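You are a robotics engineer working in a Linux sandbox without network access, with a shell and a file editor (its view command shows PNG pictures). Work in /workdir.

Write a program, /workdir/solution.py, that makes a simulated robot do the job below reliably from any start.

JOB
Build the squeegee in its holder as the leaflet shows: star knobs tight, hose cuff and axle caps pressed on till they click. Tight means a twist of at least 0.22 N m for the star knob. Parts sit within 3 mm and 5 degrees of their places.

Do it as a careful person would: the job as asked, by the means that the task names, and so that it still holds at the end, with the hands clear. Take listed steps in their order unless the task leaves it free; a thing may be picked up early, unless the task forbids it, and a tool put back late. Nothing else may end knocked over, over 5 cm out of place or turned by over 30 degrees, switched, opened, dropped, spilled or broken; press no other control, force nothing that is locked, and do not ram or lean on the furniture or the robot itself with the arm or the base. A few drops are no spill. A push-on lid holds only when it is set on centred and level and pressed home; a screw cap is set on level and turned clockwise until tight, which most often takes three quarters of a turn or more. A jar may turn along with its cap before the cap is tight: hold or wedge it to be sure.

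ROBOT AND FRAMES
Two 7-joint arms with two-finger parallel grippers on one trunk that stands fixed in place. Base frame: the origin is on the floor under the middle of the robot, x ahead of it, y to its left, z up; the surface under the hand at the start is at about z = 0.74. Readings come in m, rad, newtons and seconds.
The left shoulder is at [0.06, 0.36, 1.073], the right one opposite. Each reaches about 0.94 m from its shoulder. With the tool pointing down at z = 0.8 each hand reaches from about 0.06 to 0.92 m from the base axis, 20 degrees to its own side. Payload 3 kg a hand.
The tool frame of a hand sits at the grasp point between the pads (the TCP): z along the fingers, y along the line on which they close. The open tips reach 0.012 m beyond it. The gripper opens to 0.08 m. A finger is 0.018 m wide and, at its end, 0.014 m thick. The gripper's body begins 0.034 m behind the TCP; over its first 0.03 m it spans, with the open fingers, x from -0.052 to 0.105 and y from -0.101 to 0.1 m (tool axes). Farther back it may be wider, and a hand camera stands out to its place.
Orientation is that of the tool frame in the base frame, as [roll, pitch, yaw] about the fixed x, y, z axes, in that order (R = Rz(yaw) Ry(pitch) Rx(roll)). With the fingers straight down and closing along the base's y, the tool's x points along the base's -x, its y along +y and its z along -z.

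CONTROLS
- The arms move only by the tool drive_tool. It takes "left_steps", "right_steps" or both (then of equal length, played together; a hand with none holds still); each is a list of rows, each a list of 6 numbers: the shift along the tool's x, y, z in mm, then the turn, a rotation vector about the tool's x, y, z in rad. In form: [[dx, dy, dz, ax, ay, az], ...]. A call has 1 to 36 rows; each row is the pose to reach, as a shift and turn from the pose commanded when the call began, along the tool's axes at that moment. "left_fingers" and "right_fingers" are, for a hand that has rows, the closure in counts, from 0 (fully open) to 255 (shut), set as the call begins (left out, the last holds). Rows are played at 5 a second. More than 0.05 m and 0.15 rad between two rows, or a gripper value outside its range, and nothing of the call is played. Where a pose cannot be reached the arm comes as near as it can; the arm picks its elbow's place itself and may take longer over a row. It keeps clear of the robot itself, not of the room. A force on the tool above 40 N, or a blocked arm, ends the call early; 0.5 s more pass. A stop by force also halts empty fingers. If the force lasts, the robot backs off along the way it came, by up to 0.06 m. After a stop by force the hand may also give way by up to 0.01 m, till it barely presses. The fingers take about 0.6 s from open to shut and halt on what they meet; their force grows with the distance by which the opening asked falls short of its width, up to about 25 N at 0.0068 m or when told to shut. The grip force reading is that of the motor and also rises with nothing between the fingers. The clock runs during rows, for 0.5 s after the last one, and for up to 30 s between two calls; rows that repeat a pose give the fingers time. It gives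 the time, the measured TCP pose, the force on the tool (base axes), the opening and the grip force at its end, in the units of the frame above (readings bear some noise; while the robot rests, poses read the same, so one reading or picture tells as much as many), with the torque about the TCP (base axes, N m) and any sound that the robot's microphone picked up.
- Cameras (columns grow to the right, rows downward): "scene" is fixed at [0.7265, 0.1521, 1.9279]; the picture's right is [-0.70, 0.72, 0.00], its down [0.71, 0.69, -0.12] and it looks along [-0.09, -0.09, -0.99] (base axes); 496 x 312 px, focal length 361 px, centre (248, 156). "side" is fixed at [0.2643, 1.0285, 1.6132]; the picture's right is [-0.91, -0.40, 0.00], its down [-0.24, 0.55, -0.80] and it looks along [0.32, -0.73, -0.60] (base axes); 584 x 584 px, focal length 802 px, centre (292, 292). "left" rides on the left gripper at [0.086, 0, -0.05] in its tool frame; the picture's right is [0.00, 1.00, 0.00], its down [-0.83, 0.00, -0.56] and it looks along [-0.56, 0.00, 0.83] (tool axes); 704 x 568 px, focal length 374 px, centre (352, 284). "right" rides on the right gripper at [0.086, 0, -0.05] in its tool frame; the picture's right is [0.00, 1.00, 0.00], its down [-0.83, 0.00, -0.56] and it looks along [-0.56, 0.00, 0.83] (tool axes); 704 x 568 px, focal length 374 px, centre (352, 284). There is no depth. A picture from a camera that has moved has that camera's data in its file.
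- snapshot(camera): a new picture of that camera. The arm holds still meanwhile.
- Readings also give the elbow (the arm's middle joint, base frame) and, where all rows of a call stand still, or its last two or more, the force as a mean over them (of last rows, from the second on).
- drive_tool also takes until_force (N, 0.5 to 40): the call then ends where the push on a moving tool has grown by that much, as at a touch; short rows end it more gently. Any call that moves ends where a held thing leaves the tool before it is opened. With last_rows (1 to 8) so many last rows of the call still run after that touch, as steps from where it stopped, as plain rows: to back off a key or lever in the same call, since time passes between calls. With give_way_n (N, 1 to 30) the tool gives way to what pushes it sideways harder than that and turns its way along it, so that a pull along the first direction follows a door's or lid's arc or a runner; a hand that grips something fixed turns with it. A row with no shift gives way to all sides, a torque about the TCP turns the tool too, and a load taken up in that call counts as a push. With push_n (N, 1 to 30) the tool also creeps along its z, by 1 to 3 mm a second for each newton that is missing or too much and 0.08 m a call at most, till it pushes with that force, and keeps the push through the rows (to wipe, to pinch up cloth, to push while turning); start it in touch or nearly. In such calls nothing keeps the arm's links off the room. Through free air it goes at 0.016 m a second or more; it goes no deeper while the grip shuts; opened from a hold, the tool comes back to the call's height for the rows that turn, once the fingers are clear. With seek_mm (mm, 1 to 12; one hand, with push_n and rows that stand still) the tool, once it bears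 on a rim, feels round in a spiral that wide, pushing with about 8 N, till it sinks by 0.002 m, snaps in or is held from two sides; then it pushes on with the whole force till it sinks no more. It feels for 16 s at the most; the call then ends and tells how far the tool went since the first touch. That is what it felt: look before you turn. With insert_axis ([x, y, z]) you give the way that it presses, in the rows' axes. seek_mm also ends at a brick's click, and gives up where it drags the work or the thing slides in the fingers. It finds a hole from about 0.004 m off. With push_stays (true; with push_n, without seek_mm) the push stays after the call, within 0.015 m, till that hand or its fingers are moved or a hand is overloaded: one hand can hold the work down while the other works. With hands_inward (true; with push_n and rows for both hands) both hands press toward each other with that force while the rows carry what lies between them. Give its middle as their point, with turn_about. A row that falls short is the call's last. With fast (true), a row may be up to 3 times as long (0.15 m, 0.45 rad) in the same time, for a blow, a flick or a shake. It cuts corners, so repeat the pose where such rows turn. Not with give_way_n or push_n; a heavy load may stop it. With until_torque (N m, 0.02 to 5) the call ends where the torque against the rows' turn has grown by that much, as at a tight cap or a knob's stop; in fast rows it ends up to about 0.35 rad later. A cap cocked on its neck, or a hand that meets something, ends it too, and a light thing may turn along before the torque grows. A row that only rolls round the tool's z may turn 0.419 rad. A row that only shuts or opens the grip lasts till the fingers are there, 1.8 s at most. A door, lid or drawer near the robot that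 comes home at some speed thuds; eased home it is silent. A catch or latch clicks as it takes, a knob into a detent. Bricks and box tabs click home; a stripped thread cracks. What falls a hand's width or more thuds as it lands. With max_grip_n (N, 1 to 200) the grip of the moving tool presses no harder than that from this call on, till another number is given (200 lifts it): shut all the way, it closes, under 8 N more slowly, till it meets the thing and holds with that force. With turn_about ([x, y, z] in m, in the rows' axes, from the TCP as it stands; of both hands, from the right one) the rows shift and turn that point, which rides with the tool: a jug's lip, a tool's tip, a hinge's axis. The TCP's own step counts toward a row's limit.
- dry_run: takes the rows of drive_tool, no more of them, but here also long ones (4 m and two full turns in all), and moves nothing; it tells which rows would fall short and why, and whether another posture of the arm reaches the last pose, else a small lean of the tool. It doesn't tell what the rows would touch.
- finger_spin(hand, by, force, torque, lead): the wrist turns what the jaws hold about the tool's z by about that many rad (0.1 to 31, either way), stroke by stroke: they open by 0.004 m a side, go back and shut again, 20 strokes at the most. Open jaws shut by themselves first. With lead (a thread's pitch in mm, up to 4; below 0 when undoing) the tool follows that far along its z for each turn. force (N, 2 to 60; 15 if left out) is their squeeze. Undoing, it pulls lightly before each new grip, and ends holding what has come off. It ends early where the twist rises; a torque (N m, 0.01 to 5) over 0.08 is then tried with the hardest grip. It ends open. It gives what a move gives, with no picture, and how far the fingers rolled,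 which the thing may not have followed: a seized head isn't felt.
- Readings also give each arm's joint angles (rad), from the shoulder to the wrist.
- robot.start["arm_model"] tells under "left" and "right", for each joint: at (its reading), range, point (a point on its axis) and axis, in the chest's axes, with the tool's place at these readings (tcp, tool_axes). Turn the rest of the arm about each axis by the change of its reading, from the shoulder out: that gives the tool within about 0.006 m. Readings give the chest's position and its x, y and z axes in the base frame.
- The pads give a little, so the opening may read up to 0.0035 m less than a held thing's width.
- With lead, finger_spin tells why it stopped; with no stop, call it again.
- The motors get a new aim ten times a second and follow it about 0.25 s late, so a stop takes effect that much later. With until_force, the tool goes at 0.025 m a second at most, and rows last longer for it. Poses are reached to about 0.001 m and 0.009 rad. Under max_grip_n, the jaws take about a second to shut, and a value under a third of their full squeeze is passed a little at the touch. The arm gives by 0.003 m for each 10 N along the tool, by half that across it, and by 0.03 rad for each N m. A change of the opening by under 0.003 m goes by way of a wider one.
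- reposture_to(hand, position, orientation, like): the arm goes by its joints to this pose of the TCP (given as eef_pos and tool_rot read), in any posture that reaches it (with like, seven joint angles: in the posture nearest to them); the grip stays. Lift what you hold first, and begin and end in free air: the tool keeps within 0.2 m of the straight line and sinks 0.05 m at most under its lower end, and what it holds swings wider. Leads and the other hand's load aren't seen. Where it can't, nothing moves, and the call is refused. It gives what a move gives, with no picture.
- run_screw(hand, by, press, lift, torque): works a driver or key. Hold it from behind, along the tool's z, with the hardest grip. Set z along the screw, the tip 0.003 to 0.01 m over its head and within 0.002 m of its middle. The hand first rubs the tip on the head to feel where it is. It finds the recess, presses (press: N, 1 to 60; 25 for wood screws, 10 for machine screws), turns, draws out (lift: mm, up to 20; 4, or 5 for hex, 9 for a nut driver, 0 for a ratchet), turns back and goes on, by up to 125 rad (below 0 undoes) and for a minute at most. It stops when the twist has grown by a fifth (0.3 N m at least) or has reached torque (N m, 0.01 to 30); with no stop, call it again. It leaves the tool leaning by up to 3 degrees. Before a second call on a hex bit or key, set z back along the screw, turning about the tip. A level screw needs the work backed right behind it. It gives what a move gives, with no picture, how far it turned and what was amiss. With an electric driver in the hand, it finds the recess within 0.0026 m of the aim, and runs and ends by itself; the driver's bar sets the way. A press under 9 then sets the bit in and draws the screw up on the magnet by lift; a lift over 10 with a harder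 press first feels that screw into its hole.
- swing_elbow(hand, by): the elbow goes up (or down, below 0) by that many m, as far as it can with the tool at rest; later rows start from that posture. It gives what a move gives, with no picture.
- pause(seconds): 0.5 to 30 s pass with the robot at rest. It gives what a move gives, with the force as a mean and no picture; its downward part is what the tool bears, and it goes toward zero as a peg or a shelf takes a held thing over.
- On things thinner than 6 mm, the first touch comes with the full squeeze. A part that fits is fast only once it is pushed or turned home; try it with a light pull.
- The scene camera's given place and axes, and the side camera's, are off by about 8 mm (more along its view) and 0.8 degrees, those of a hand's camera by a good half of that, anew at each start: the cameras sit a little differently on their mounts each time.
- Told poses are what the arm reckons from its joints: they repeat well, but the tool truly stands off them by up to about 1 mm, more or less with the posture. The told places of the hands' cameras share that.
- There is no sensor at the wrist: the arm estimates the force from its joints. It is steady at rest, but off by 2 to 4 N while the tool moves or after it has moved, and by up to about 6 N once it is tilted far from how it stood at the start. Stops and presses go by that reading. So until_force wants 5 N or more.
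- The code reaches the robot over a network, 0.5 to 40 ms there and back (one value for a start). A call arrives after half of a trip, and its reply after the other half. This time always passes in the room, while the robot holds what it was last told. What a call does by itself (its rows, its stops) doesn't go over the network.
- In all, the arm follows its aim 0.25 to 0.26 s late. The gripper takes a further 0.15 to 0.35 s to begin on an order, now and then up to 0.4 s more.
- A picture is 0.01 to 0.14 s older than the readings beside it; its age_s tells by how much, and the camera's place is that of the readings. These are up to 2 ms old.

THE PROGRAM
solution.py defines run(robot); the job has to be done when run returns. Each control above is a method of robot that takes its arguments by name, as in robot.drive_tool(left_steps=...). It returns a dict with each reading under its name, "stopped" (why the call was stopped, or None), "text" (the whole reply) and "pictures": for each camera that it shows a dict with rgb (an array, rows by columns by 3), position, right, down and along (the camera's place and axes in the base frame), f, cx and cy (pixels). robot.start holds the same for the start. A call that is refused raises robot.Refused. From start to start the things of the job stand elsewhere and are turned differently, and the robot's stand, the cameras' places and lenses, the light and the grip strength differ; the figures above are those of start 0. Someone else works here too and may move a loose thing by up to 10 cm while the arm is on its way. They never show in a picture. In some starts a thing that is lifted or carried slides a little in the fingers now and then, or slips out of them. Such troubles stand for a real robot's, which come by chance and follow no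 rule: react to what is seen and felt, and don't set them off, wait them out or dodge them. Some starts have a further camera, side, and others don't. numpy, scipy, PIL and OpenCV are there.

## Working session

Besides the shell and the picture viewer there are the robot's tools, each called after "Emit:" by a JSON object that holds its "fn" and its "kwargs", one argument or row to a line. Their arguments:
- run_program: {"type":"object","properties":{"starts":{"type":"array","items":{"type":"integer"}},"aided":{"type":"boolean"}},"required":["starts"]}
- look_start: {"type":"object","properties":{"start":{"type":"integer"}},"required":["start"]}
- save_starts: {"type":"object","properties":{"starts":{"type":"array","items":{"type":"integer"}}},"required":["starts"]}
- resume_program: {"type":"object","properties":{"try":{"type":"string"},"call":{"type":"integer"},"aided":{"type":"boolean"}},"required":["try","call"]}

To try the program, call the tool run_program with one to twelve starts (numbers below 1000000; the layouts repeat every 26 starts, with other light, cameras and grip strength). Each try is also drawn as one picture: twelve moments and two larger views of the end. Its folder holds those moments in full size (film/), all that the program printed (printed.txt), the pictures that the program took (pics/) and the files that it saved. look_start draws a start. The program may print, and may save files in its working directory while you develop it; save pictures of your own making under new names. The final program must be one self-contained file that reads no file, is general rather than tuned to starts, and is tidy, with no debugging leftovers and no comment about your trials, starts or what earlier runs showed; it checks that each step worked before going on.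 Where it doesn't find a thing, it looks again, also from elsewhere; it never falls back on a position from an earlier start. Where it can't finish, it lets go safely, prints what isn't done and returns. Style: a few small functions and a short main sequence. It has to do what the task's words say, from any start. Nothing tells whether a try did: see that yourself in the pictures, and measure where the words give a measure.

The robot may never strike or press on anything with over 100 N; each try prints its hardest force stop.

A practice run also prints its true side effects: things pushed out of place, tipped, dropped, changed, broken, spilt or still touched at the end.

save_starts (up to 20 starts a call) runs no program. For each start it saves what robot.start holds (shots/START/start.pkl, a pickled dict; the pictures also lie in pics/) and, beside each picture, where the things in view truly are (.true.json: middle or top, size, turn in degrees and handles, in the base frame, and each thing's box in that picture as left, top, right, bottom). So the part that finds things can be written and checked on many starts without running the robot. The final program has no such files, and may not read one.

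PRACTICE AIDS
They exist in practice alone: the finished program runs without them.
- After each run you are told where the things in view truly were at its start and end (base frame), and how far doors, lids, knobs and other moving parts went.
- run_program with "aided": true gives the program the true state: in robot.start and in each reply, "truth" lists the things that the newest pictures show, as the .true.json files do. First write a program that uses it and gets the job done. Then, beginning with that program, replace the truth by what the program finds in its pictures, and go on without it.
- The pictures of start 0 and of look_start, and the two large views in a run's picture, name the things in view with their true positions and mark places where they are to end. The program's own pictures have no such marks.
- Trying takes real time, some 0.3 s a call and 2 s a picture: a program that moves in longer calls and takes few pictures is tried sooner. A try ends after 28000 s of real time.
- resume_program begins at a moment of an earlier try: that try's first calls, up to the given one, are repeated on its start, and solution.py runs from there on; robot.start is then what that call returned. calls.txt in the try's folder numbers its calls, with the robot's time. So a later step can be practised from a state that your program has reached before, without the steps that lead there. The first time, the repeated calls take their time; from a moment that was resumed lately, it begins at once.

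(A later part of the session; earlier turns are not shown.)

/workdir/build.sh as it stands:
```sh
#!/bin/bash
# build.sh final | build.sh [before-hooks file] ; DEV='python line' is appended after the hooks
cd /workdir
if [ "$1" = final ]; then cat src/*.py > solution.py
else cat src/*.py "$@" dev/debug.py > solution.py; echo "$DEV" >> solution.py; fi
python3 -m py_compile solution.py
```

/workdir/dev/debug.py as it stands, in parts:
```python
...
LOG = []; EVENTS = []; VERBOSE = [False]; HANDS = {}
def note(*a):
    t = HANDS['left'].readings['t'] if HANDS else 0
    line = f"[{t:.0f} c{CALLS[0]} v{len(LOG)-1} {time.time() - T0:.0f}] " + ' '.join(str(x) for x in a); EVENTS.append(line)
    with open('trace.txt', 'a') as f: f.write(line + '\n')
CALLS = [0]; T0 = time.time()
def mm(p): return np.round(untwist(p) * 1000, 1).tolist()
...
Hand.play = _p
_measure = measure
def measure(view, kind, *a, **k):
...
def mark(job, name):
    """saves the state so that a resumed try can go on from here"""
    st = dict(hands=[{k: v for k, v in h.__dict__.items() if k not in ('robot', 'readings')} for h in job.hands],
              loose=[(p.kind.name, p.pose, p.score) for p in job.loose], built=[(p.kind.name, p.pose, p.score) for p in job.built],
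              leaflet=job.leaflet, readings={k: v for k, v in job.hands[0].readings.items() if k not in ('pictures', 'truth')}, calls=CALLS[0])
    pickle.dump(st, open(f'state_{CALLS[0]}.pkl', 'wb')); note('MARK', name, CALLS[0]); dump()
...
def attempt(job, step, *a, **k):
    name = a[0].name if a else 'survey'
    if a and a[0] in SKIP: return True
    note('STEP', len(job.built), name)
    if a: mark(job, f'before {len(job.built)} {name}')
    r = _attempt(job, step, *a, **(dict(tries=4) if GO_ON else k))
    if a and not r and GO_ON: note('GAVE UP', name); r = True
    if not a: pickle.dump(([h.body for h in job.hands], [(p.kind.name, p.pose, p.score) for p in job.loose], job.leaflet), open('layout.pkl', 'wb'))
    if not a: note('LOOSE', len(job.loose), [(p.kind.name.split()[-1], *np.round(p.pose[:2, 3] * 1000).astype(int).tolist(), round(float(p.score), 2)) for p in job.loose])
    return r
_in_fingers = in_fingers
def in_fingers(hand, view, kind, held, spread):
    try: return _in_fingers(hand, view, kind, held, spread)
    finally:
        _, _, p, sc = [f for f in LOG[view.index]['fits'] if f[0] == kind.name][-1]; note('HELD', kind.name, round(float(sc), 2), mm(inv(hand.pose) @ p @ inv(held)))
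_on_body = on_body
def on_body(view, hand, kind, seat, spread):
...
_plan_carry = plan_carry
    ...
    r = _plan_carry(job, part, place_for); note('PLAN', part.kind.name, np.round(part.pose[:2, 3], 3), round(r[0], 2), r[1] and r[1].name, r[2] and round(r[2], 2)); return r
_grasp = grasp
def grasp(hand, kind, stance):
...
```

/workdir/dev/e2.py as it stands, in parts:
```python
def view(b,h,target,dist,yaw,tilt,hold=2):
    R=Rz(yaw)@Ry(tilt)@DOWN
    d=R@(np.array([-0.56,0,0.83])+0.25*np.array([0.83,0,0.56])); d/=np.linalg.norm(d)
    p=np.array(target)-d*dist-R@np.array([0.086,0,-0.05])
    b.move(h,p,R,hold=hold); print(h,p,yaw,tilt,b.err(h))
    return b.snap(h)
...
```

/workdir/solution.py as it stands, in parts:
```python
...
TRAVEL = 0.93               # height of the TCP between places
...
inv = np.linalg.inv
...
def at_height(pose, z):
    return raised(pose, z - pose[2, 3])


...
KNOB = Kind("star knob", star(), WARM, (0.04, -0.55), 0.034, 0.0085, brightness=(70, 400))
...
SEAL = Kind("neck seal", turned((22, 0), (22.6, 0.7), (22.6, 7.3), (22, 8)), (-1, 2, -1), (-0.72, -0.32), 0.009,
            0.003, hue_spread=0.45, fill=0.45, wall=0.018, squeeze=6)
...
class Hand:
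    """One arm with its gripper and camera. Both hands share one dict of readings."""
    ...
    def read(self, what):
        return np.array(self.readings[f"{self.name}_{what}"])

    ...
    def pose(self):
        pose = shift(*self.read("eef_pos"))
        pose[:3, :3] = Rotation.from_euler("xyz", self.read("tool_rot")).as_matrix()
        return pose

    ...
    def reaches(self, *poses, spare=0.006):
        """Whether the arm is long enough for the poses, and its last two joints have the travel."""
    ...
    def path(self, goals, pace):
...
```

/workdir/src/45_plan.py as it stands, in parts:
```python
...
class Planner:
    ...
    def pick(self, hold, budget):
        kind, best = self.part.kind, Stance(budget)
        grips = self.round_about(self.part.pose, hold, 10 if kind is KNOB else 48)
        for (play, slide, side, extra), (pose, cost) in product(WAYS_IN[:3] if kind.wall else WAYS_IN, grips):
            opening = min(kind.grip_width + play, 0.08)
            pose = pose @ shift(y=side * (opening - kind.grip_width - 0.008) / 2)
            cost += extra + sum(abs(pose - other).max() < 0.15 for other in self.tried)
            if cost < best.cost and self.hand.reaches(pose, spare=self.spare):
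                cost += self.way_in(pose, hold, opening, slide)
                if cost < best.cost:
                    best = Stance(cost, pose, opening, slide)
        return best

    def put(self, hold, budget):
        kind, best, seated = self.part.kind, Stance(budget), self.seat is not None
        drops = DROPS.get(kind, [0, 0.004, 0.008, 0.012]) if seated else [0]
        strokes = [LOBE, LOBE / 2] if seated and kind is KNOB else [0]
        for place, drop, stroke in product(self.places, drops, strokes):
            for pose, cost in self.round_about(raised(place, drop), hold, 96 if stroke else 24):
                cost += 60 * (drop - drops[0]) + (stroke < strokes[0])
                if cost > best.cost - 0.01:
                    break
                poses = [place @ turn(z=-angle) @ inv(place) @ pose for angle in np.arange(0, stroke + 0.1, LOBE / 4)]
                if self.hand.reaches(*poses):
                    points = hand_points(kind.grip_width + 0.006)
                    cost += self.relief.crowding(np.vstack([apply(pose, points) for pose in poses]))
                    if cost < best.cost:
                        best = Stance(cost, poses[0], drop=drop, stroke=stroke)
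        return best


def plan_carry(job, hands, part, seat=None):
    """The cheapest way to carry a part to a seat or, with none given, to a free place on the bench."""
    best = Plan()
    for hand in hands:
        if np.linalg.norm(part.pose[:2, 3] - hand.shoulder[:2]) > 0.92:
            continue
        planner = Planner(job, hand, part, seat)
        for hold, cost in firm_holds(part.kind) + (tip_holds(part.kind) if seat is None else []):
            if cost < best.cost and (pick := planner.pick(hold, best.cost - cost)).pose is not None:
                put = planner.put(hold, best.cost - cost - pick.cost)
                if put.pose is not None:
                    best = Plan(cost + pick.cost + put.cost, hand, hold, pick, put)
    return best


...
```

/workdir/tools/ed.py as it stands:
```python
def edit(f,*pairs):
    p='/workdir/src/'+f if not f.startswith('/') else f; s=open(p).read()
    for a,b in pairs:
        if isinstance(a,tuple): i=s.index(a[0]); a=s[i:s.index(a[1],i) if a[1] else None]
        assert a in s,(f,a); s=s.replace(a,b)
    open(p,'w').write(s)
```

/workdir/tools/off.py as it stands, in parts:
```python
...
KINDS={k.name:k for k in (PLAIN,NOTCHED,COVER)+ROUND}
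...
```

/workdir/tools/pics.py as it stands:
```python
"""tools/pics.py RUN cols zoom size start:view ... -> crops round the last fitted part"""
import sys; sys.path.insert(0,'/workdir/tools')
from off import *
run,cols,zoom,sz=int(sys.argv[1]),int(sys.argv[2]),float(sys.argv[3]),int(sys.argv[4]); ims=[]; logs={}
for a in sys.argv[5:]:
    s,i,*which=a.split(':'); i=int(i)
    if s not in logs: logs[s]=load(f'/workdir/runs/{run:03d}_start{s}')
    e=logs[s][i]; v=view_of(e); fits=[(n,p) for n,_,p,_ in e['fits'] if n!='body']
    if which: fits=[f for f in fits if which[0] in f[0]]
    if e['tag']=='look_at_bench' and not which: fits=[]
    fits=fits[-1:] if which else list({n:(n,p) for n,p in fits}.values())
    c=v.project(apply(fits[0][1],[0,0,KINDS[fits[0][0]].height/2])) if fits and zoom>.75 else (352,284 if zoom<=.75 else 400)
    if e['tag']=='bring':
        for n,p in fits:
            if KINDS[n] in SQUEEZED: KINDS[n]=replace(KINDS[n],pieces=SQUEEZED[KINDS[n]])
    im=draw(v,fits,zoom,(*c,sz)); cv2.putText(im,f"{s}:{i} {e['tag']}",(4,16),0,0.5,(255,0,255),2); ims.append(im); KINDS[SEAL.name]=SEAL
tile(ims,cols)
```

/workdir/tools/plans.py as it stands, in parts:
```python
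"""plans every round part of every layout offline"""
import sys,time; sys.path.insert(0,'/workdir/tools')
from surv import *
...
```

```bash
cd /workdir && cut -c1-330 runs/022_start0/dry.txt
```

```text
0.9 -0.2 L0.583 r-3.77 rT-3.55 every row is in reach
0.9 -0.3 L0.582 r2.29 rT-3.73 every row is in reach
0.9 -0.4 L0.582 r2.12 rT-3.89 every row is in reach
0.9 -0.5 L0.584 r1.98 rT2.26 every row is in reach
0.9 -0.6 L0.587 r1.87 rT2.14 every row is in reach
0.9 -0.75 L0.595 r1.74 rT1.99 every row is in reach
0.9 -0.9 L0.607 r1.64 rT1.86 every row is in reach
0.9 -1.05 L0.622 r1.54 rT1.75 every row is in reach
0.9 -1.3 L0.654 r1.40 rT1.59 every row is in reach
0.1 -0.4 L0.549 r-3.56 rT-3.55 left hand would fall short: row 11, 12 (row 11: joint 7 at its end (1 is at the shoulder); short by 0.001 m and 0.262 rad; another posture of the arm reaches the last pose)
0.1 -0.55 L0.550 r-3.72 rT-3.71 left hand would fall short: row 11 (row 11: joint 7 at its end (1 is at the shoulder); short by 0.0 m and 0.105 rad; another posture of the arm reaches the last pose)
0.1 -0.7 L0.552 r-3.88 rT-3.86 left hand would fall short: row 10, 11 (row 10: joint 7 at its end (1 is at the shoulder); short by 0.001 m and 0.314 rad; another posture of the arm reaches the last pose)
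0.1 -0.9 L0.554 r2.20 rT2.22 every row is in reach
0.1 -1.05 L0.556 r2.05 rT2.07 every row is in reach
0.1 -1.2 L0.559 r1.89 rT1.92 every row is in reach
0.3 L0.714 x0.9018 every row is in reach
0.3 L0.7165 x0.9042 every row is in reach
0.3 L0.718 x0.9058 every row is in reach
0.3 L0.7195 x0.9074 every row is in reach
0.3 L0.722 x0.9100 every row is in reach
0.6 L0.714 x0.9336 every row is in reach
0.6 L0.7165 x0.9362 every row is in reach
0.6 L0.718 x0.9376 every row is in reach
0.6 L0.7195 x0.9392 every row is in reach
0.6 L0.722 x0.9418 every row is in reach
```

```bash
cd /workdir && cat > /tmp/ed3.py <<'E'
import sys; sys.path.insert(0,'/workdir/tools')
from ed import edit
edit('45_plan.py',('''self.hand.reaches(pose, spare=self.spare):''','''self.hand.reaches(pose, at_height(pose, TRAVEL), spare=self.spare):'''),
('''10 if kind is KNOB else 48)''','''10 if kind is KNOB and self.seat is not None else 48)'''),
('''                if self.hand.reaches(*poses):''','''                if self.hand.reaches(*poses, at_height(pose, TRAVEL)):'''))
edit('/workdir/dev/debug.py',
(('''def in_fingers(hand''','''_on_body = '''),'''def in_fingers(hand, view, kind, held, *a, **k):
    try: return _in_fingers(hand, view, kind, held, *a, **k)
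    finally:
        for _, _, p, sc in [f for f in LOG[view.index]['fits'] if f[0] == kind.name][-1:]: note('HELD', kind.name, round(float(sc), 2), mm(inv(hand.pose) @ p @ inv(held)))
'''),
(('''def plan_carry(job''','''_grasp = '''),'''def plan_carry(job, hands, part, seat=None):
    r = _plan_carry(job, hands, part, seat)
    note('PLAN', part.kind.name, 'out' if seat is None else '', np.round(part.pose[:2, 3], 4), round(r.cost, 2), *([r.hand.name, 'lean %.2f' % np.arccos(-r.hold[2, 2]), 'put %.1f' % r.put.cost, r.put.drop, round(r.put.stroke, 2)] if r.hand else [])); return r
'''),
('''name = a[0].name if a else 'survey\'''','''name = a[0].name if a else step.__name__'''),
('''    if not a: pickle.dump''','''    if step is survey: pickle.dump'''),
('''    if not a: note('LOOSE\'''','''    if step is survey: note('LOOSE\''''),
('''    if a: mark(job''','''    if step is not survey: mark(job'''),
('''_measure = measure''','''_park = Hand.park
def _pk(self):
    orig = self.robot.reposture_to
    class R:
        def __getattr__(s, n): return getattr(robot, n)
        def reposture_to(s, **k): CALLS[0] += 1; note('REPOSTURE', self.name, self.read('joint angles')); return orig(**k)
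    robot = self.robot; self.robot = R()
    try: _park(self)
    finally: self.robot = robot
Hand.park = _pk
_measure = measure'''))
edit('/workdir/tools/pics.py',(('''    if e['tag']=='bring':''','''    im=draw'''),''),('; KINDS[SEAL.name]=SEAL',''))
E
python3 /tmp/ed3.py; (timeout 550 python3 tools/plans.py 8 14 25 0 1 4 5 9 10 12 13 15 19 20 > /tmp/p1.txt 2>&1 & timeout 550 python3 tools/plans.py 11 2 3 6 7 16 17 18 21 22 23 24 > /tmp/p2.txt 2>&1; wait); cat /tmp/p1.txt /tmp/p2.txt | grep -v "s\]$"; DEV='SKIP += [WASHER, KNOB, BUSH, WHEEL, CAP]; GO_ON = True' ./build.sh; python3 -m pyflakes solution.py 2>/dev/null | head
```

```text
25 9s SO knob[50, -86] inf | [7s] | washer[-36, -221] 1.7 l0.50 o14 s0.04 a-0 pk1.2 put0.0
12 2s [1s] | knob[-146, -247] 1.5 l0.50 o16 s0 a0 pk0.0 put1.0
2 5s [2s] | washer[-39, -224] 2.4 l0.30 o56 s0 a24 pk2.1 put0.0 | wheel[6, 245] 2.4 l0.40 o8 s0.04 a0 pk1.8 put0.2
7 3s SO knob[37, -254] 1.1 l0.70 o16 s0 a-0 pk0.4 put0.0 | [2s] | grid[-20, -219] 1.9 l0.80 o14 s0.04 a-0 pk1.1 put0.0
18 3s [1s] | cap[32, -242] 2.3 l0.90 o14 s0.04 a0 pk1.4 put0.0
22 3s [1s] | washer[-6, 221] 2.0 l0.80 o14 s0.04 a-0 pk1.2 put0.0
23 2s [1s] | knob[-13, 233] 1.7 l0.30 o14 s0.04 a0 pk1.3 put0.1
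24 2s [1s] | knob[-36, -438] 1.9 l0.70 o16 s0 a-0 pk0.2 put1.0 | so
```

Emit:
{"fn": "run_program", "kwargs": {
  "starts": [29,7,11,14,16,17,24,30]
}}

```text
start 29: the program ran to its end; ended at 393 s after 186 calls; force stops 0; side effects: none; picture: runs/023_start29/film.png
truly, at the start (base frame, m): notched rubber strip middle [0.657, 0.1, 0.764], turned -90.0 degrees; plain rubber strip middle [0.612, 0.1, 0.764], turned -90.0 degrees; clamp cover middle [0.736, 0.115, 0.744], turned -90.0 degrees; thick washer middle [0.565, 0.209, 0.744], turned 2.0 degrees; thick washer middle [0.728, 0.344, 0.744], turned 105.0 degrees; thick washer middle [0.616, -0.223, 0.744], turned -87.0 degrees; thick washer middle [0.565, 0.023, 0.744], turned 123.0 degrees; flanged bush middle [0.639, 0.404, 0.75], turned -17.0 degrees; bumper wheel middle [0.636, 0.475, 0.748], turned 63.0 degrees; flanged bush middle [0.917, -0.152, 0.75], turned -53.0 degrees; bumper wheel middle [0.738, -0.157, 0.748], turned 79.0 degrees; neck seal middle [0.755, 0.494, 0.744], turned 173.0 degrees; debris grid middle [0.675, -0.272, 0.749], turned 45.0 degrees; star knob middle [0.834, 0.427, 0.753], turned 42.0 degrees; star knob middle [0.618, 0.342, 0.753], turned 58.0 degrees; star knob middle [0.658, -0.141, 0.753], turned 110.0 degrees
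truly, at the end (base frame, m): notched rubber strip middle [0.839, 0.1, 0.777], turned -90.0 degrees; plain rubber strip middle [0.796, 0.101, 0.777], turned -90.0 degrees; clamp cover middle [0.817, 0.1, 0.805], turned -90.0 degrees; thick washer middle [0.565, 0.209, 0.744], turned 2.0 degrees; thick washer middle [0.728, 0.344, 0.744], turned 105.0 degrees; thick washer middle [0.616, -0.223, 0.744], turned -87.0 degrees; thick washer middle [0.552, 0.025, 0.744], turned 128.0 degrees; flanged bush middle [0.639, 0.404, 0.75], turned -17.0 degrees; bumper wheel middle [0.636, 0.475, 0.748], turned 63.0 degrees; flanged bush middle [0.917, -0.152, 0.75], turned -53.0 degrees; bumper wheel middle [0.738, -0.157, 0.748], turned 79.0 degrees; neck seal middle [0.805, 0.1, 0.814], turned 150.0 degrees; debris grid middle [0.805, 0.1, 0.839], turned 66.0 degrees; star knob middle [0.834, 0.427, 0.753], turned 42.0 degrees; star knob middle [0.618, 0.342, 0.753], turned 58.0 degrees; star knob middle [0.658, -0.141, 0.753], turned 110.0 degrees
The squeegee is built.
real s 513 cpu 55

start 7: the program ran to its end; ended at 376 s after 173 calls; force stops 0; side effects: none; picture: runs/023_start7/film.png
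truly, at the start (base frame, m): notched rubber strip middle [0.657, 0.0, 0.764], turned -90.0 degrees; plain rubber strip middle [0.603, 0.0, 0.764], turned -91.0 degrees; clamp cover middle [0.72, 0.0, 0.744], turned -90.0 degrees; thick washer middle [0.662, 0.407, 0.744], turned -56.0 degrees; thick washer middle [0.743, 0.229, 0.744], turned -98.0 degrees; thick washer middle [0.723, -0.207, 0.744], turned -110.0 degrees; thick washer middle [0.684, -0.416, 0.744], turned 73.0 degrees; flanged bush middle [0.695, 0.501, 0.75], turned 145.0 degrees; bumper wheel middle [0.737, 0.29, 0.748], turned 170.0 degrees; flanged bush middle [0.59, -0.24, 0.75], turned -2.0 degrees; bumper wheel middle [0.645, -0.55, 0.748], turned 162.0 degrees; neck seal middle [0.844, 0.27, 0.744], turned 53.0 degrees; debris grid middle [0.824, -0.223, 0.749], turned 90.0 degrees; star knob middle [0.781, 0.403, 0.753], turned 110.0 degrees; star knob middle [0.599, 0.462, 0.753], turned -95.0 degrees; star knob middle [0.898, -0.257, 0.753], turned -88.0 degrees
truly, at the end (base frame, m): notched rubber strip middle [0.84, 0.001, 0.777], turned -90.0 degrees; plain rubber strip middle [0.795, 0.001, 0.777], turned -90.0 degrees; clamp cover middle [0.817, 0.0, 0.805], turned -90.0 degrees; thick washer middle [0.662, 0.407, 0.744], turned -56.0 degrees; thick washer middle [0.743, 0.229, 0.744], turned -98.0 degrees; thick washer middle [0.723, -0.207, 0.744], turned -110.0 degrees; thick washer middle [0.684, -0.416, 0.744], turned 73.0 degrees; flanged bush middle [0.695, 0.501, 0.75], turned 145.0 degrees; bumper wheel middle [0.737, 0.29, 0.748], turned 170.0 degrees; flanged bush middle [0.59, -0.24, 0.75], turned -2.0 degrees; bumper wheel middle [0.645, -0.55, 0.748], turned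 162.0 degrees; neck seal middle [0.805, 0.0, 0.814], turned 100.0 degrees; debris grid middle [0.805, 0.0, 0.839], turned 55.0 degrees; star knob middle [0.781, 0.403, 0.753], turned 110.0 degrees; star knob middle [0.599, 0.462, 0.753], turned -95.0 degrees; star knob middle [0.714, -0.482, 0.753], turned -94.0 degrees
The squeegee is built.
real s 478 cpu 45

start 11: the program ran to its end; ended at 492 s after 218 calls; force stops 0; side effects: none; picture: runs/023_start11/film.png
truly, at the start (base frame, m): notched rubber strip middle [0.657, 0.05, 0.764], turned -90.0 degrees; plain rubber strip middle [0.602, 0.059, 0.764], turned -92.0 degrees; clamp cover middle [0.72, 0.05, 0.744], turned -90.0 degrees; thick washer middle [0.839, 0.263, 0.744], turned 72.0 degrees; thick washer middle [0.769, 0.469, 0.744], turned -2.0 degrees; thick washer middle [0.815, -0.18, 0.744], turned -139.0 degrees; thick washer middle [0.668, -0.181, 0.744], turned -109.0 degrees; flanged bush middle [0.72, 0.38, 0.75], turned -144.0 degrees; bumper wheel middle [0.822, 0.407, 0.748], turned -2.0 degrees; flanged bush middle [0.581, -0.248, 0.75], turned 125.0 degrees; bumper wheel middle [0.751, -0.421, 0.748], turned 128.0 degrees; neck seal middle [0.69, 0.46, 0.744], turned -167.0 degrees; debris grid middle [0.633, -0.466, 0.749], turned -69.0 degrees; star knob middle [0.814, 0.317, 0.753], turned 163.0 degrees; star knob middle [0.69, 0.301, 0.753], turned -174.0 degrees; star knob middle [0.893, -0.31, 0.753], turned -86.0 degrees
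truly, at the end (base frame, m): notched rubber strip middle [0.84, 0.05, 0.777], turned -90.0 degrees; plain rubber strip middle [0.795, 0.05, 0.777], turned -90.0 degrees; clamp cover middle [0.817, 0.05, 0.805], turned -90.0 degrees; thick washer middle [0.839, 0.263, 0.744], turned 72.0 degrees; thick washer middle [0.769, 0.469, 0.744], turned -2.0 degrees; thick washer middle [0.815, -0.18, 0.744], turned -139.0 degrees; thick washer middle [0.668, -0.181, 0.744], turned -109.0 degrees; flanged bush middle [0.72, 0.38, 0.75], turned -144.0 degrees; bumper wheel middle [0.822, 0.407, 0.748], turned -2.0 degrees; flanged bush middle [0.581, -0.248, 0.75], turned 125.0 degrees; bumper wheel middle [0.751, -0.421, 0.748], turned 128.0 degrees; neck seal middle [0.805, 0.05, 0.814], turned 160.0 degrees; star knob middle [0.814, 0.317, 0.753], turned 163.0 degrees; star knob middle [0.69, 0.301, 0.753], turned -174.0 degrees; star knob middle [0.893, -0.31, 0.753], turned -86.0 degrees; star knob middle [0.737, -0.331, 0.753], turned 162.0 degrees
The squeegee is built.
real s 647 cpu 71

start 14: the program ran to its end; ended at 485 s after 217 calls; force stops 0; side effects: none; picture: runs/023_start14/film.png
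truly, at the start (base frame, m): notched rubber strip middle [0.655, 0.064, 0.764], turned -90.0 degrees; plain rubber strip middle [0.595, 0.055, 0.764], turned -87.0 degrees; clamp cover middle [0.731, 0.041, 0.744], turned -91.0 degrees; thick washer middle [0.881, 0.316, 0.744], turned 23.0 degrees; thick washer middle [0.765, 0.272, 0.744], turned 125.0 degrees; thick washer middle [0.719, -0.42, 0.744], turned -83.0 degrees; thick washer middle [0.674, -0.353, 0.744], turned -149.0 degrees; flanged bush middle [0.815, 0.312, 0.75], turned 137.0 degrees; bumper wheel middle [0.67, 0.318, 0.748], turned -5.0 degrees; flanged bush middle [0.728, -0.303, 0.75], turned 145.0 degrees; bumper wheel middle [0.875, -0.281, 0.748], turned -70.0 degrees; neck seal middle [0.76, 0.567, 0.744], turned -2.0 degrees; debris grid middle [0.603, -0.355, 0.749], turned -62.0 degrees; star knob middle [0.749, 0.354, 0.753], turned -168.0 degrees; star knob middle [0.731, 0.422, 0.753], turned 86.0 degrees; star knob middle [0.788, -0.283, 0.753], turned 47.0 degrees
truly, at the end (base frame, m): notched rubber strip middle [0.84, 0.05, 0.777], turned -90.0 degrees; plain rubber strip middle [0.796, 0.051, 0.777], turned -90.0 degrees; clamp cover middle [0.818, 0.05, 0.805], turned -90.0 degrees; thick washer middle [0.881, 0.316, 0.744], turned 23.0 degrees; thick washer middle [0.765, 0.272, 0.744], turned 125.0 degrees; thick washer middle [0.719, -0.42, 0.744], turned -83.0 degrees; thick washer middle [0.674, -0.353, 0.744], turned -149.0 degrees; flanged bush middle [0.815, 0.312, 0.75], turned 137.0 degrees; bumper wheel middle [0.67, 0.318, 0.748], turned -5.0 degrees; flanged bush middle [0.728, -0.303, 0.75], turned 145.0 degrees; bumper wheel middle [0.875, -0.281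, 0.748], turned -70.0 degrees; neck seal middle [0.805, 0.05, 0.814], turned -51.0 degrees; debris grid middle [0.805, 0.05, 0.839], turned -31.0 degrees; star knob middle [0.749, 0.354, 0.753], turned -168.0 degrees; star knob middle [0.731, 0.422, 0.753], turned 86.0 degrees; star knob middle [0.787, -0.283, 0.753], turned 48.0 degrees
The squeegee is built.
real s 542 cpu 59

start 16: the program ran to its end; ended at 330 s after 155 calls; force stops 0; side effects: none; picture: runs/023_start16/film.png
truly, at the start (base frame, m): notched rubber strip middle [0.653, -0.081, 0.764], turned -90.0 degrees; plain rubber strip middle [0.594, -0.095, 0.764], turned -92.0 degrees; clamp cover middle [0.72, -0.05, 0.744], turned -90.0 degrees; thick washer middle [0.67, 0.15, 0.744], turned 136.0 degrees; thick washer middle [0.648, 0.438, 0.744], turned -28.0 degrees; thick washer middle [0.812, -0.394, 0.744], turned -156.0 degrees; thick washer middle [0.613, -0.306, 0.744], turned 151.0 degrees; flanged bush middle [0.673, 0.251, 0.75], turned -149.0 degrees; bumper wheel middle [0.731, 0.163, 0.748], turned -87.0 degrees; flanged bush middle [0.892, -0.386, 0.75], turned -161.0 degrees; bumper wheel middle [0.792, -0.293, 0.748], turned 167.0 degrees; neck seal middle [0.713, 0.349, 0.744], turned -34.0 degrees; debris grid middle [0.785, -0.479, 0.749], turned -81.0 degrees; star knob middle [0.735, 0.254, 0.753], turned 12.0 degrees; star knob middle [0.587, 0.114, 0.753], turned -77.0 degrees; star knob middle [0.627, -0.371, 0.753], turned -165.0 degrees
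truly, at the end (base frame, m): notched rubber strip middle [0.839, -0.05, 0.777], turned -90.0 degrees; plain rubber strip middle [0.794, -0.051, 0.777], turned -90.0 degrees; clamp cover middle [0.816, -0.05, 0.805], turned -90.0 degrees; thick washer middle [0.67, 0.15, 0.744], turned 136.0 degrees; thick washer middle [0.648, 0.438, 0.744], turned -28.0 degrees; thick washer middle [0.812, -0.394, 0.744], turned -156.0 degrees; thick washer middle [0.613, -0.306, 0.744], turned 151.0 degrees; flanged bush middle [0.673, 0.251, 0.75], turned -149.0 degrees; bumper wheel middle [0.731, 0.163, 0.748], turned -87.0 degrees; flanged bush middle [0.892, -0.386, 0.75], turned -161.0 degrees; bumper wheel middle [0.792, -0.293, 0.748], turned 167.0 degrees; neck seal middle [0.805, -0.051, 0.814], turned -66.0 degrees; debris grid middle [0.805, -0.05, 0.839], turned -57.0 degrees; star knob middle [0.735, 0.254, 0.753], turned 12.0 degrees; star knob middle [0.587, 0.114, 0.753], turned -77.0 degrees; star knob middle [0.627, -0.371, 0.753], turned -165.0 degrees
The squeegee is built.
real s 422 cpu 41

start 17: the program ran to its end; ended at 535 s after 260 calls; force stops 0; side effects: none; picture: runs/023_start17/film.png
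truly, at the start (base frame, m): notched rubber strip middle [0.657, 0.15, 0.764], turned -90.0 degrees; plain rubber strip middle [0.612, 0.15, 0.764], turned -90.0 degrees; clamp cover middle [0.74, 0.144, 0.744], turned -87.0 degrees; thick washer middle [0.786, 0.617, 0.744], turned 29.0 degrees; thick washer middle [0.568, 0.233, 0.744], turned -173.0 degrees; thick washer middle [0.639, -0.073, 0.744], turned -54.0 degrees; thick washer middle [0.804, -0.089, 0.744], turned 173.0 degrees; flanged bush middle [0.649, 0.373, 0.75], turned -85.0 degrees; bumper wheel middle [0.891, 0.287, 0.748], turned 20.0 degrees; flanged bush middle [0.873, -0.265, 0.75], turned 38.0 degrees; bumper wheel middle [0.831, -0.164, 0.748], turned -52.0 degrees; neck seal middle [0.648, 0.539, 0.744], turned 64.0 degrees; debris grid middle [0.608, -0.234, 0.749], turned -93.0 degrees; star knob middle [0.704, 0.395, 0.753], turned -20.0 degrees; star knob middle [0.719, 0.472, 0.753], turned 175.0 degrees; star knob middle [0.755, -0.288, 0.753], turned 42.0 degrees
truly, at the end (base frame, m): notched rubber strip middle [0.839, 0.152, 0.777], turned -90.0 degrees; plain rubber strip middle [0.796, 0.151, 0.777], turned -90.0 degrees; clamp cover middle [0.817, 0.151, 0.805], turned -90.0 degrees; thick washer middle [0.786, 0.617, 0.744], turned 29.0 degrees; thick washer middle [0.568, 0.233, 0.744], turned -173.0 degrees; thick washer middle [0.639, -0.073, 0.744], turned -54.0 degrees; thick washer middle [0.804, -0.089, 0.744], turned 173.0 degrees; flanged bush middle [0.649, 0.373, 0.75], turned -85.0 degrees; bumper wheel middle [0.687, 0.631, 0.748], turned 71.0 degrees; flanged bush middle [0.873, -0.265, 0.75], turned 38.0 degrees; bumper wheel middle [0.831, -0.164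, 0.748], turned -52.0 degrees; neck seal middle [0.805, 0.15, 0.814], turned 28.0 degrees; debris grid middle [0.805, 0.15, 0.839], turned -54.0 degrees; star knob middle [0.704, 0.395, 0.753], turned -20.0 degrees; star knob middle [0.719, 0.472, 0.753], turned 175.0 degrees; star knob middle [0.755, -0.288, 0.753], turned 42.0 degrees
The squeegee is built.
real s 642 cpu 81

start 24: the program ran to its end; ended at 331 s after 163 calls; force stops 0; side effects: none; picture: runs/023_start24/film.png
truly, at the start (base frame, m): notched rubber strip middle [0.707, 0.15, 0.764], turned -90.0 degrees; plain rubber strip middle [0.662, 0.15, 0.764], turned -90.0 degrees; clamp cover middle [0.781, 0.159, 0.744], turned -91.0 degrees; thick washer middle [0.848, 0.434, 0.744], turned 48.0 degrees; thick washer middle [0.689, 0.493, 0.744], turned 114.0 degrees; thick washer middle [0.75, -0.268, 0.744], turned -10.0 degrees; thick washer middle [0.691, -0.163, 0.744], turned -100.0 degrees; flanged bush middle [0.643, 0.382, 0.75], turned 138.0 degrees; bumper wheel middle [0.92, 0.462, 0.748], turned 21.0 degrees; flanged bush middle [0.657, -0.3, 0.75], turned -23.0 degrees; bumper wheel middle [0.762, -0.16, 0.748], turned -82.0 degrees; neck seal middle [0.793, 0.431, 0.744], turned -93.0 degrees; debris grid middle [0.63, -0.157, 0.749], turned -29.0 degrees; star knob middle [0.718, 0.38, 0.753], turned -75.0 degrees; star knob middle [0.75, 0.598, 0.753], turned 168.0 degrees; star knob middle [0.71, -0.073, 0.753], turned 20.0 degrees
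truly, at the end (base frame, m): notched rubber strip middle [0.888, 0.151, 0.777], turned -90.0 degrees; plain rubber strip middle [0.845, 0.15, 0.777], turned -90.0 degrees; clamp cover middle [0.867, 0.15, 0.805], turned -90.0 degrees; thick washer middle [0.848, 0.434, 0.744], turned 48.0 degrees; thick washer middle [0.689, 0.493, 0.744], turned 114.0 degrees; thick washer middle [0.75, -0.268, 0.744], turned -10.0 degrees; thick washer middle [0.691, -0.163, 0.744], turned -100.0 degrees; flanged bush middle [0.643, 0.382, 0.75], turned 138.0 degrees; bumper wheel middle [0.92, 0.462, 0.748], turned 21.0 degrees; flanged bush middle [0.657, -0.3, 0.75], turned -23.0 degrees; bumper wheel middle [0.762, -0.16, 0.748], turned -82.0 degrees; neck seal middle [0.854, 0.149, 0.814], turned -98.0 degrees; debris grid middle [0.855, 0.15, 0.839], turned -4.0 degrees; star knob middle [0.718, 0.38, 0.753], turned -75.0 degrees; star knob middle [0.75, 0.598, 0.753], turned 168.0 degrees; star knob middle [0.71, -0.073, 0.753], turned 20.0 degrees
The squeegee is built.
real s 426 cpu 43

start 30: the program ran to its end; ended at 294 s after 139 calls; force stops 0; side effects: none; picture: runs/023_start30/film.png
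truly, at the start (base frame, m): notched rubber strip middle [0.7, 0.014, 0.764], turned -90.0 degrees; plain rubber strip middle [0.641, 0.001, 0.764], turned -87.0 degrees; clamp cover middle [0.783, -0.016, 0.744], turned -91.0 degrees; thick washer middle [0.659, 0.331, 0.744], turned 154.0 degrees; thick washer middle [0.692, 0.42, 0.744], turned -151.0 degrees; thick washer middle [0.7, -0.19, 0.744], turned -86.0 degrees; thick washer middle [0.643, -0.333, 0.744], turned 77.0 degrees; flanged bush middle [0.734, 0.277, 0.75], turned -100.0 degrees; bumper wheel middle [0.817, 0.239, 0.748], turned -30.0 degrees; flanged bush middle [0.724, -0.395, 0.75], turned 42.0 degrees; bumper wheel middle [0.723, -0.3, 0.748], turned -126.0 degrees; neck seal middle [0.838, 0.426, 0.744], turned 76.0 degrees; debris grid middle [0.675, -0.408, 0.749], turned 165.0 degrees; star knob middle [0.678, 0.258, 0.753], turned 13.0 degrees; star knob middle [0.842, 0.324, 0.753], turned 118.0 degrees; star knob middle [0.811, -0.385, 0.753], turned -4.0 degrees
truly, at the end (base frame, m): notched rubber strip middle [0.89, 0.0, 0.777], turned -90.0 degrees; plain rubber strip middle [0.844, 0.0, 0.777], turned -90.0 degrees; clamp cover middle [0.866, -0.001, 0.805], turned -90.0 degrees; thick washer middle [0.659, 0.331, 0.744], turned 154.0 degrees; thick washer middle [0.692, 0.42, 0.744], turned -151.0 degrees; thick washer middle [0.696, -0.192, 0.744], turned -83.0 degrees; thick washer middle [0.643, -0.333, 0.744], turned 77.0 degrees; flanged bush middle [0.734, 0.277, 0.75], turned -100.0 degrees; bumper wheel middle [0.817, 0.239, 0.748], turned -30.0 degrees; flanged bush middle [0.724, -0.395, 0.75], turned 42.0 degrees; bumper wheel middle [0.723, -0.3, 0.748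], turned -126.0 degrees; neck seal middle [0.854, 0.0, 0.814], turned 50.0 degrees; debris grid middle [0.855, 0.0, 0.839], turned -162.0 degrees; star knob middle [0.678, 0.258, 0.753], turned 13.0 degrees; star knob middle [0.842, 0.324, 0.753], turned 118.0 degrees; star knob middle [0.811, -0.385, 0.753], turned -4.0 degrees
The squeegee is built.
real s 379 cpu 40
```

```bash
cd /workdir; python3 tools/sb.py runs/023_*; grep -h "HELD neck\|ONBODY.*seal" runs/023_*/trace.txt | cut -c1-110 | sed 's/^\[[^]]*\]//' | head -40; cat tools/tr.sh; for s in 29 11 14; do grep -n "PLAN\|GRASP\|Setback\|MARK" runs/023_start$s/trace.txt | head -14 | cut -c1-150; done
```

```text
11 n=16 2cover:noton@c84v25 2cover:notfound@c94v28++ X 12seal:nothome@c152v42 12seal:STOPPED@c169v47++ X
14 n=17 12seal:nothome@c152v36 12seal:STOPPED@c169v41++ X
16 n=17
17 n=17 12seal:nothome@c140v35 12seal:notfound@c175v48++ X
24 n=17 0strip:moved@c37v15
29 n=17 lost@c164 13cuff:STOPPED@c164v37
30 n=17
7 n=17 0strip:missed@c54v16
 HELD neck seal 0.78 [-0.1, 0.6, -0.8, -1.7, -0.5, -2.4]
 ONBODY is_seated neck seal 0.48 [-0.0, -1.4, 14.2, -0.4, 2.7, -82.5]
 ONBODY is_seated neck seal 0.31 [-1.1, -1.0, 11.5, 4.8, -3.9, -72.1]
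 ONBODY is_seated neck seal 0.38 [-1.3, -0.8, 11.2, 3.8, -3.7, -0.3]
 ONBODY bring neck seal 0.2 [-2.4, -1.4, 0.0, 0.0, 0.0, -0.0]
 HELD neck seal 0.74 [0.6, 0.0, -2.1, -4.5, 0.6, -4.9]
 ONBODY is_seated neck seal 0.34 [-0.2, 0.6, 12.1, -4.2, -3.3, 45.4]
 ONBODY is_seated neck seal 0.32 [-0.1, 0.9, 13.0, -1.2, -0.6, 101.2]
 ONBODY is_seated neck seal 0.38 [-0.5, 0.5, 12.8, 0.7, -1.9, 13.0]
 ONBODY bring neck seal 0.24 [0.6, -0.9, 0.0, 0.0, -0.0, -0.0]
 HELD neck seal 0.76 [-0.2, 0.9, -0.3, 1.3, -12.1, 6.0]
 ONBODY is_seated neck seal 0.76 [-0.4, -1.0, 0.7, 1.7, 0.9, 8.0]
 ONBODY bring neck seal 0.69 [-0.6, 0.3, 0.3, 0.0, -0.0, -0.0]
 HELD neck seal 0.72 [-0.3, -0.1, -0.8, -3.8, -2.0, -7.7]
 ONBODY is_seated neck seal 0.24 [-0.6, 0.3, 12.3, 1.5, -2.8, -59.7]
 ONBODY is_seated neck seal 0.24 [-0.9, 0.4, 13.1, -4.7, 1.4, -128.6]
 ONBODY is_seated neck seal 0.18 [-1.2, -0.4, 12.4, -1.0, -3.7, -134.8]
 ONBODY bring neck seal 0.02 [-1.6, -0.1, 0.0, -0.0, 0.0, -0.0]
 HELD neck seal 0.78 [0.1, 0.0, -1.2, -3.3, -4.7, -3.9]
 ONBODY is_seated neck seal 0.45 [-0.4, -0.2, 13.8, 0.6, 1.5, -95.6]
 ONBODY is_seated neck seal 0.89 [-0.2, -1.0, 1.5, 0.3, 4.4, 13.1]
 ONBODY bring neck seal 0.69 [-0.5, -0.5, 0.3, -0.0, -0.0, -0.0]
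 HELD neck seal 0.74 [-0.6, 0.1, -0.9, -4.1, -1.4, -6.4]
 ONBODY is_seated neck seal 0.37 [-0.5, 0.1, 13.2, 1.9, -0.5, -39.0]
 ONBODY is_seated neck seal 0.31 [-1.0, 0.4, 11.8, -0.3, -3.2, -117.2]
 ONBODY is_seated neck seal 0.82 [0.2, -0.9, 2.1, 3.1, 0.9, 18.2]
 ONBODY bring neck seal 0.83 [-0.1, -1.1, 0.1, 0.0, -0.0, 0.0]
 HELD neck seal 0.7 [-0.6, 0.6, -1.6, -2.0, -17.8, -16.0]
 ONBODY is_seated neck seal 0.59 [-1.3, -0.2, 1.9, 0.1, -2.8, -16.0]
 ONBODY bring neck seal 0.8 [-0.9, -0.7, 0.3, 0.0, -0.0, -0.0]
 HELD neck seal 0.52 [0.1, 0.7, -2.3, -2.4, -16.8, -7.8]
 ONBODY is_seated neck seal 0.74 [-0.5, -0.5, 2.9, 1.8, -0.0, -10.1]
 ONBODY bring neck seal 0.73 [-1.5, -1.1, 0.2, 0.0, -0.0, 0.0]
#!/bin/bash
# tools/tr.sh RUNDIR [from-call] : compact trace
d=$(ls -d /workdir/runs/$(printf %03d $1 2>/dev/null)_* 2>/dev/null | head -1); [ -d /workdir/runs/$1 ] && d=/workdir/runs/$1
awk -v a=${2:-0} -v b=${3:-99999} '{c=substr($2,2)+0; if ($1 !~ /^\[/ || (c>=a && c<=b)) print}' $d/trace.txt | sed -e 's/np.float64//g' -e 's/, /,/g' | cut -c1-${W:-260}
153:[78 c33 v13 106] MARK before 0 clear_body 33
154:[78 c33 v13 119] PLAN axle cap out [0.8681 0.3105] 4.52 left lean 0.60 put 0.0 0 0
162:[106 c42 v15 151] PLAN axle cap out [0.8681 0.3119] 4.53 left lean 0.56 put 0.0 0 0
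166:[117 c45 v15 157] GRASP axle cap cost 2.09 play 58 slide 0.04
177:[140 c54 v15 183] MARK before 0 plain rubber strip 54
193:[170 c69 v19 222] MARK before 1 notched rubber strip 69
209:[200 c84 v23 261] MARK before 2 clamp cover 84
231:[252 c107 v28 334] MARK before 11 debris grid 107
232:[252 c107 v28 334] PLAN debris grid  [ 0.6748 -0.2714] 0.5 right lean 0.50 put 0.0 0 0
237:[262 c112 v29 345] PLAN debris grid  [ 0.6743 -0.2715] 0.5 right lean 0.50 put 0.0 0 0
241:[268 c115 v29 349] GRASP debris grid cost 0.00 play 16 slide 0
255:[286 c127 v31 386] MARK before 12 neck seal 127
256:[286 c127 v31 386] PLAN neck seal  [0.7553 0.4958] 0.1 left lean 0.10 put 0.0 0.037 0
261:[295 c132 v32 395] PLAN neck seal  [0.7537 0.4947] 0.1 left lean 0.10 put 0.0 0.037 0
153:[79 c33 v13 101] MARK before 0 clear_body 33
155:[79 c33 v13 103] MARK before 0 plain rubber strip 33
171:[111 c48 v17 146] MARK before 1 notched rubber strip 48
187:[140 c63 v21 184] MARK before 2 clamp cover 63
206:[207 c84 v25 318] PRINT Setback: the clamp cover did not go on.
214:[226 c94 v28 350] PRINT Setback: the clamp cover was not found.
218:[239 c100 v31 368] PRINT Setback: the clamp cover was not found.
222:[251 c106 v34 388] PRINT Setback: the clamp cover was not found.
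225:[251 c106 v34 388] MARK before 11 debris grid 106
226:[251 c106 v34 388] PLAN debris grid  [ 0.6317 -0.4673] 0.31 right lean 0.30 put 0.0 0 0
231:[262 c111 v35 398] PLAN debris grid  [ 0.6317 -0.4659] 0.31 right lean 0.30 put 0.0 0 0
235:[267 c114 v35 402] GRASP debris grid cost 0.00 play 16 slide 0
249:[290 c126 v37 445] MARK before 12 neck seal 126
250:[290 c126 v37 445] PLAN neck seal  [0.6894 0.4628] 0.1 left lean 0.10 put 0.0 0.037 0
153:[79 c33 v13 108] MARK before 0 clear_body 33
154:[79 c33 v13 113] PLAN axle cap out [ 0.8339 -0.1628] 2.85 right lean 0.60 put 0.0 0 0
163:[104 c43 v15 137] PLAN axle cap out [ 0.8382 -0.1631] 2.14 right lean 0.90 put 0.1 0 0
167:[111 c46 v15 141] GRASP axle cap cost 1.19 play 14 slide 0.04
178:[134 c55 v15 166] MARK before 0 plain rubber strip 55
195:[168 c71 v19 203] MARK before 1 notched rubber strip 71
211:[198 c86 v23 238] MARK before 2 clamp cover 86
232:[250 c108 v28 299] MARK before 11 debris grid 108
233:[250 c108 v28 299] PLAN debris grid  [ 0.6053 -0.3582] 0.3 right lean 0.30 put 0.0 0 0
238:[259 c113 v29 308] PLAN debris grid  [ 0.6012 -0.3545] 0.3 right lean 0.30 put 0.0 0 0
242:[265 c116 v29 312] GRASP debris grid cost 0.00 play 16 slide 0
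254:[280 c126 v31 335] MARK before 12 neck seal 126
255:[280 c126 v31 335] PLAN neck seal  [0.76  0.568] 0.1 left lean 0.10 put 0.0 0.037 0
260:[289 c131 v32 345] PLAN neck seal  [0.7592 0.5667] 0.1 left lean 0.10 put 0.0 0.037 0
```

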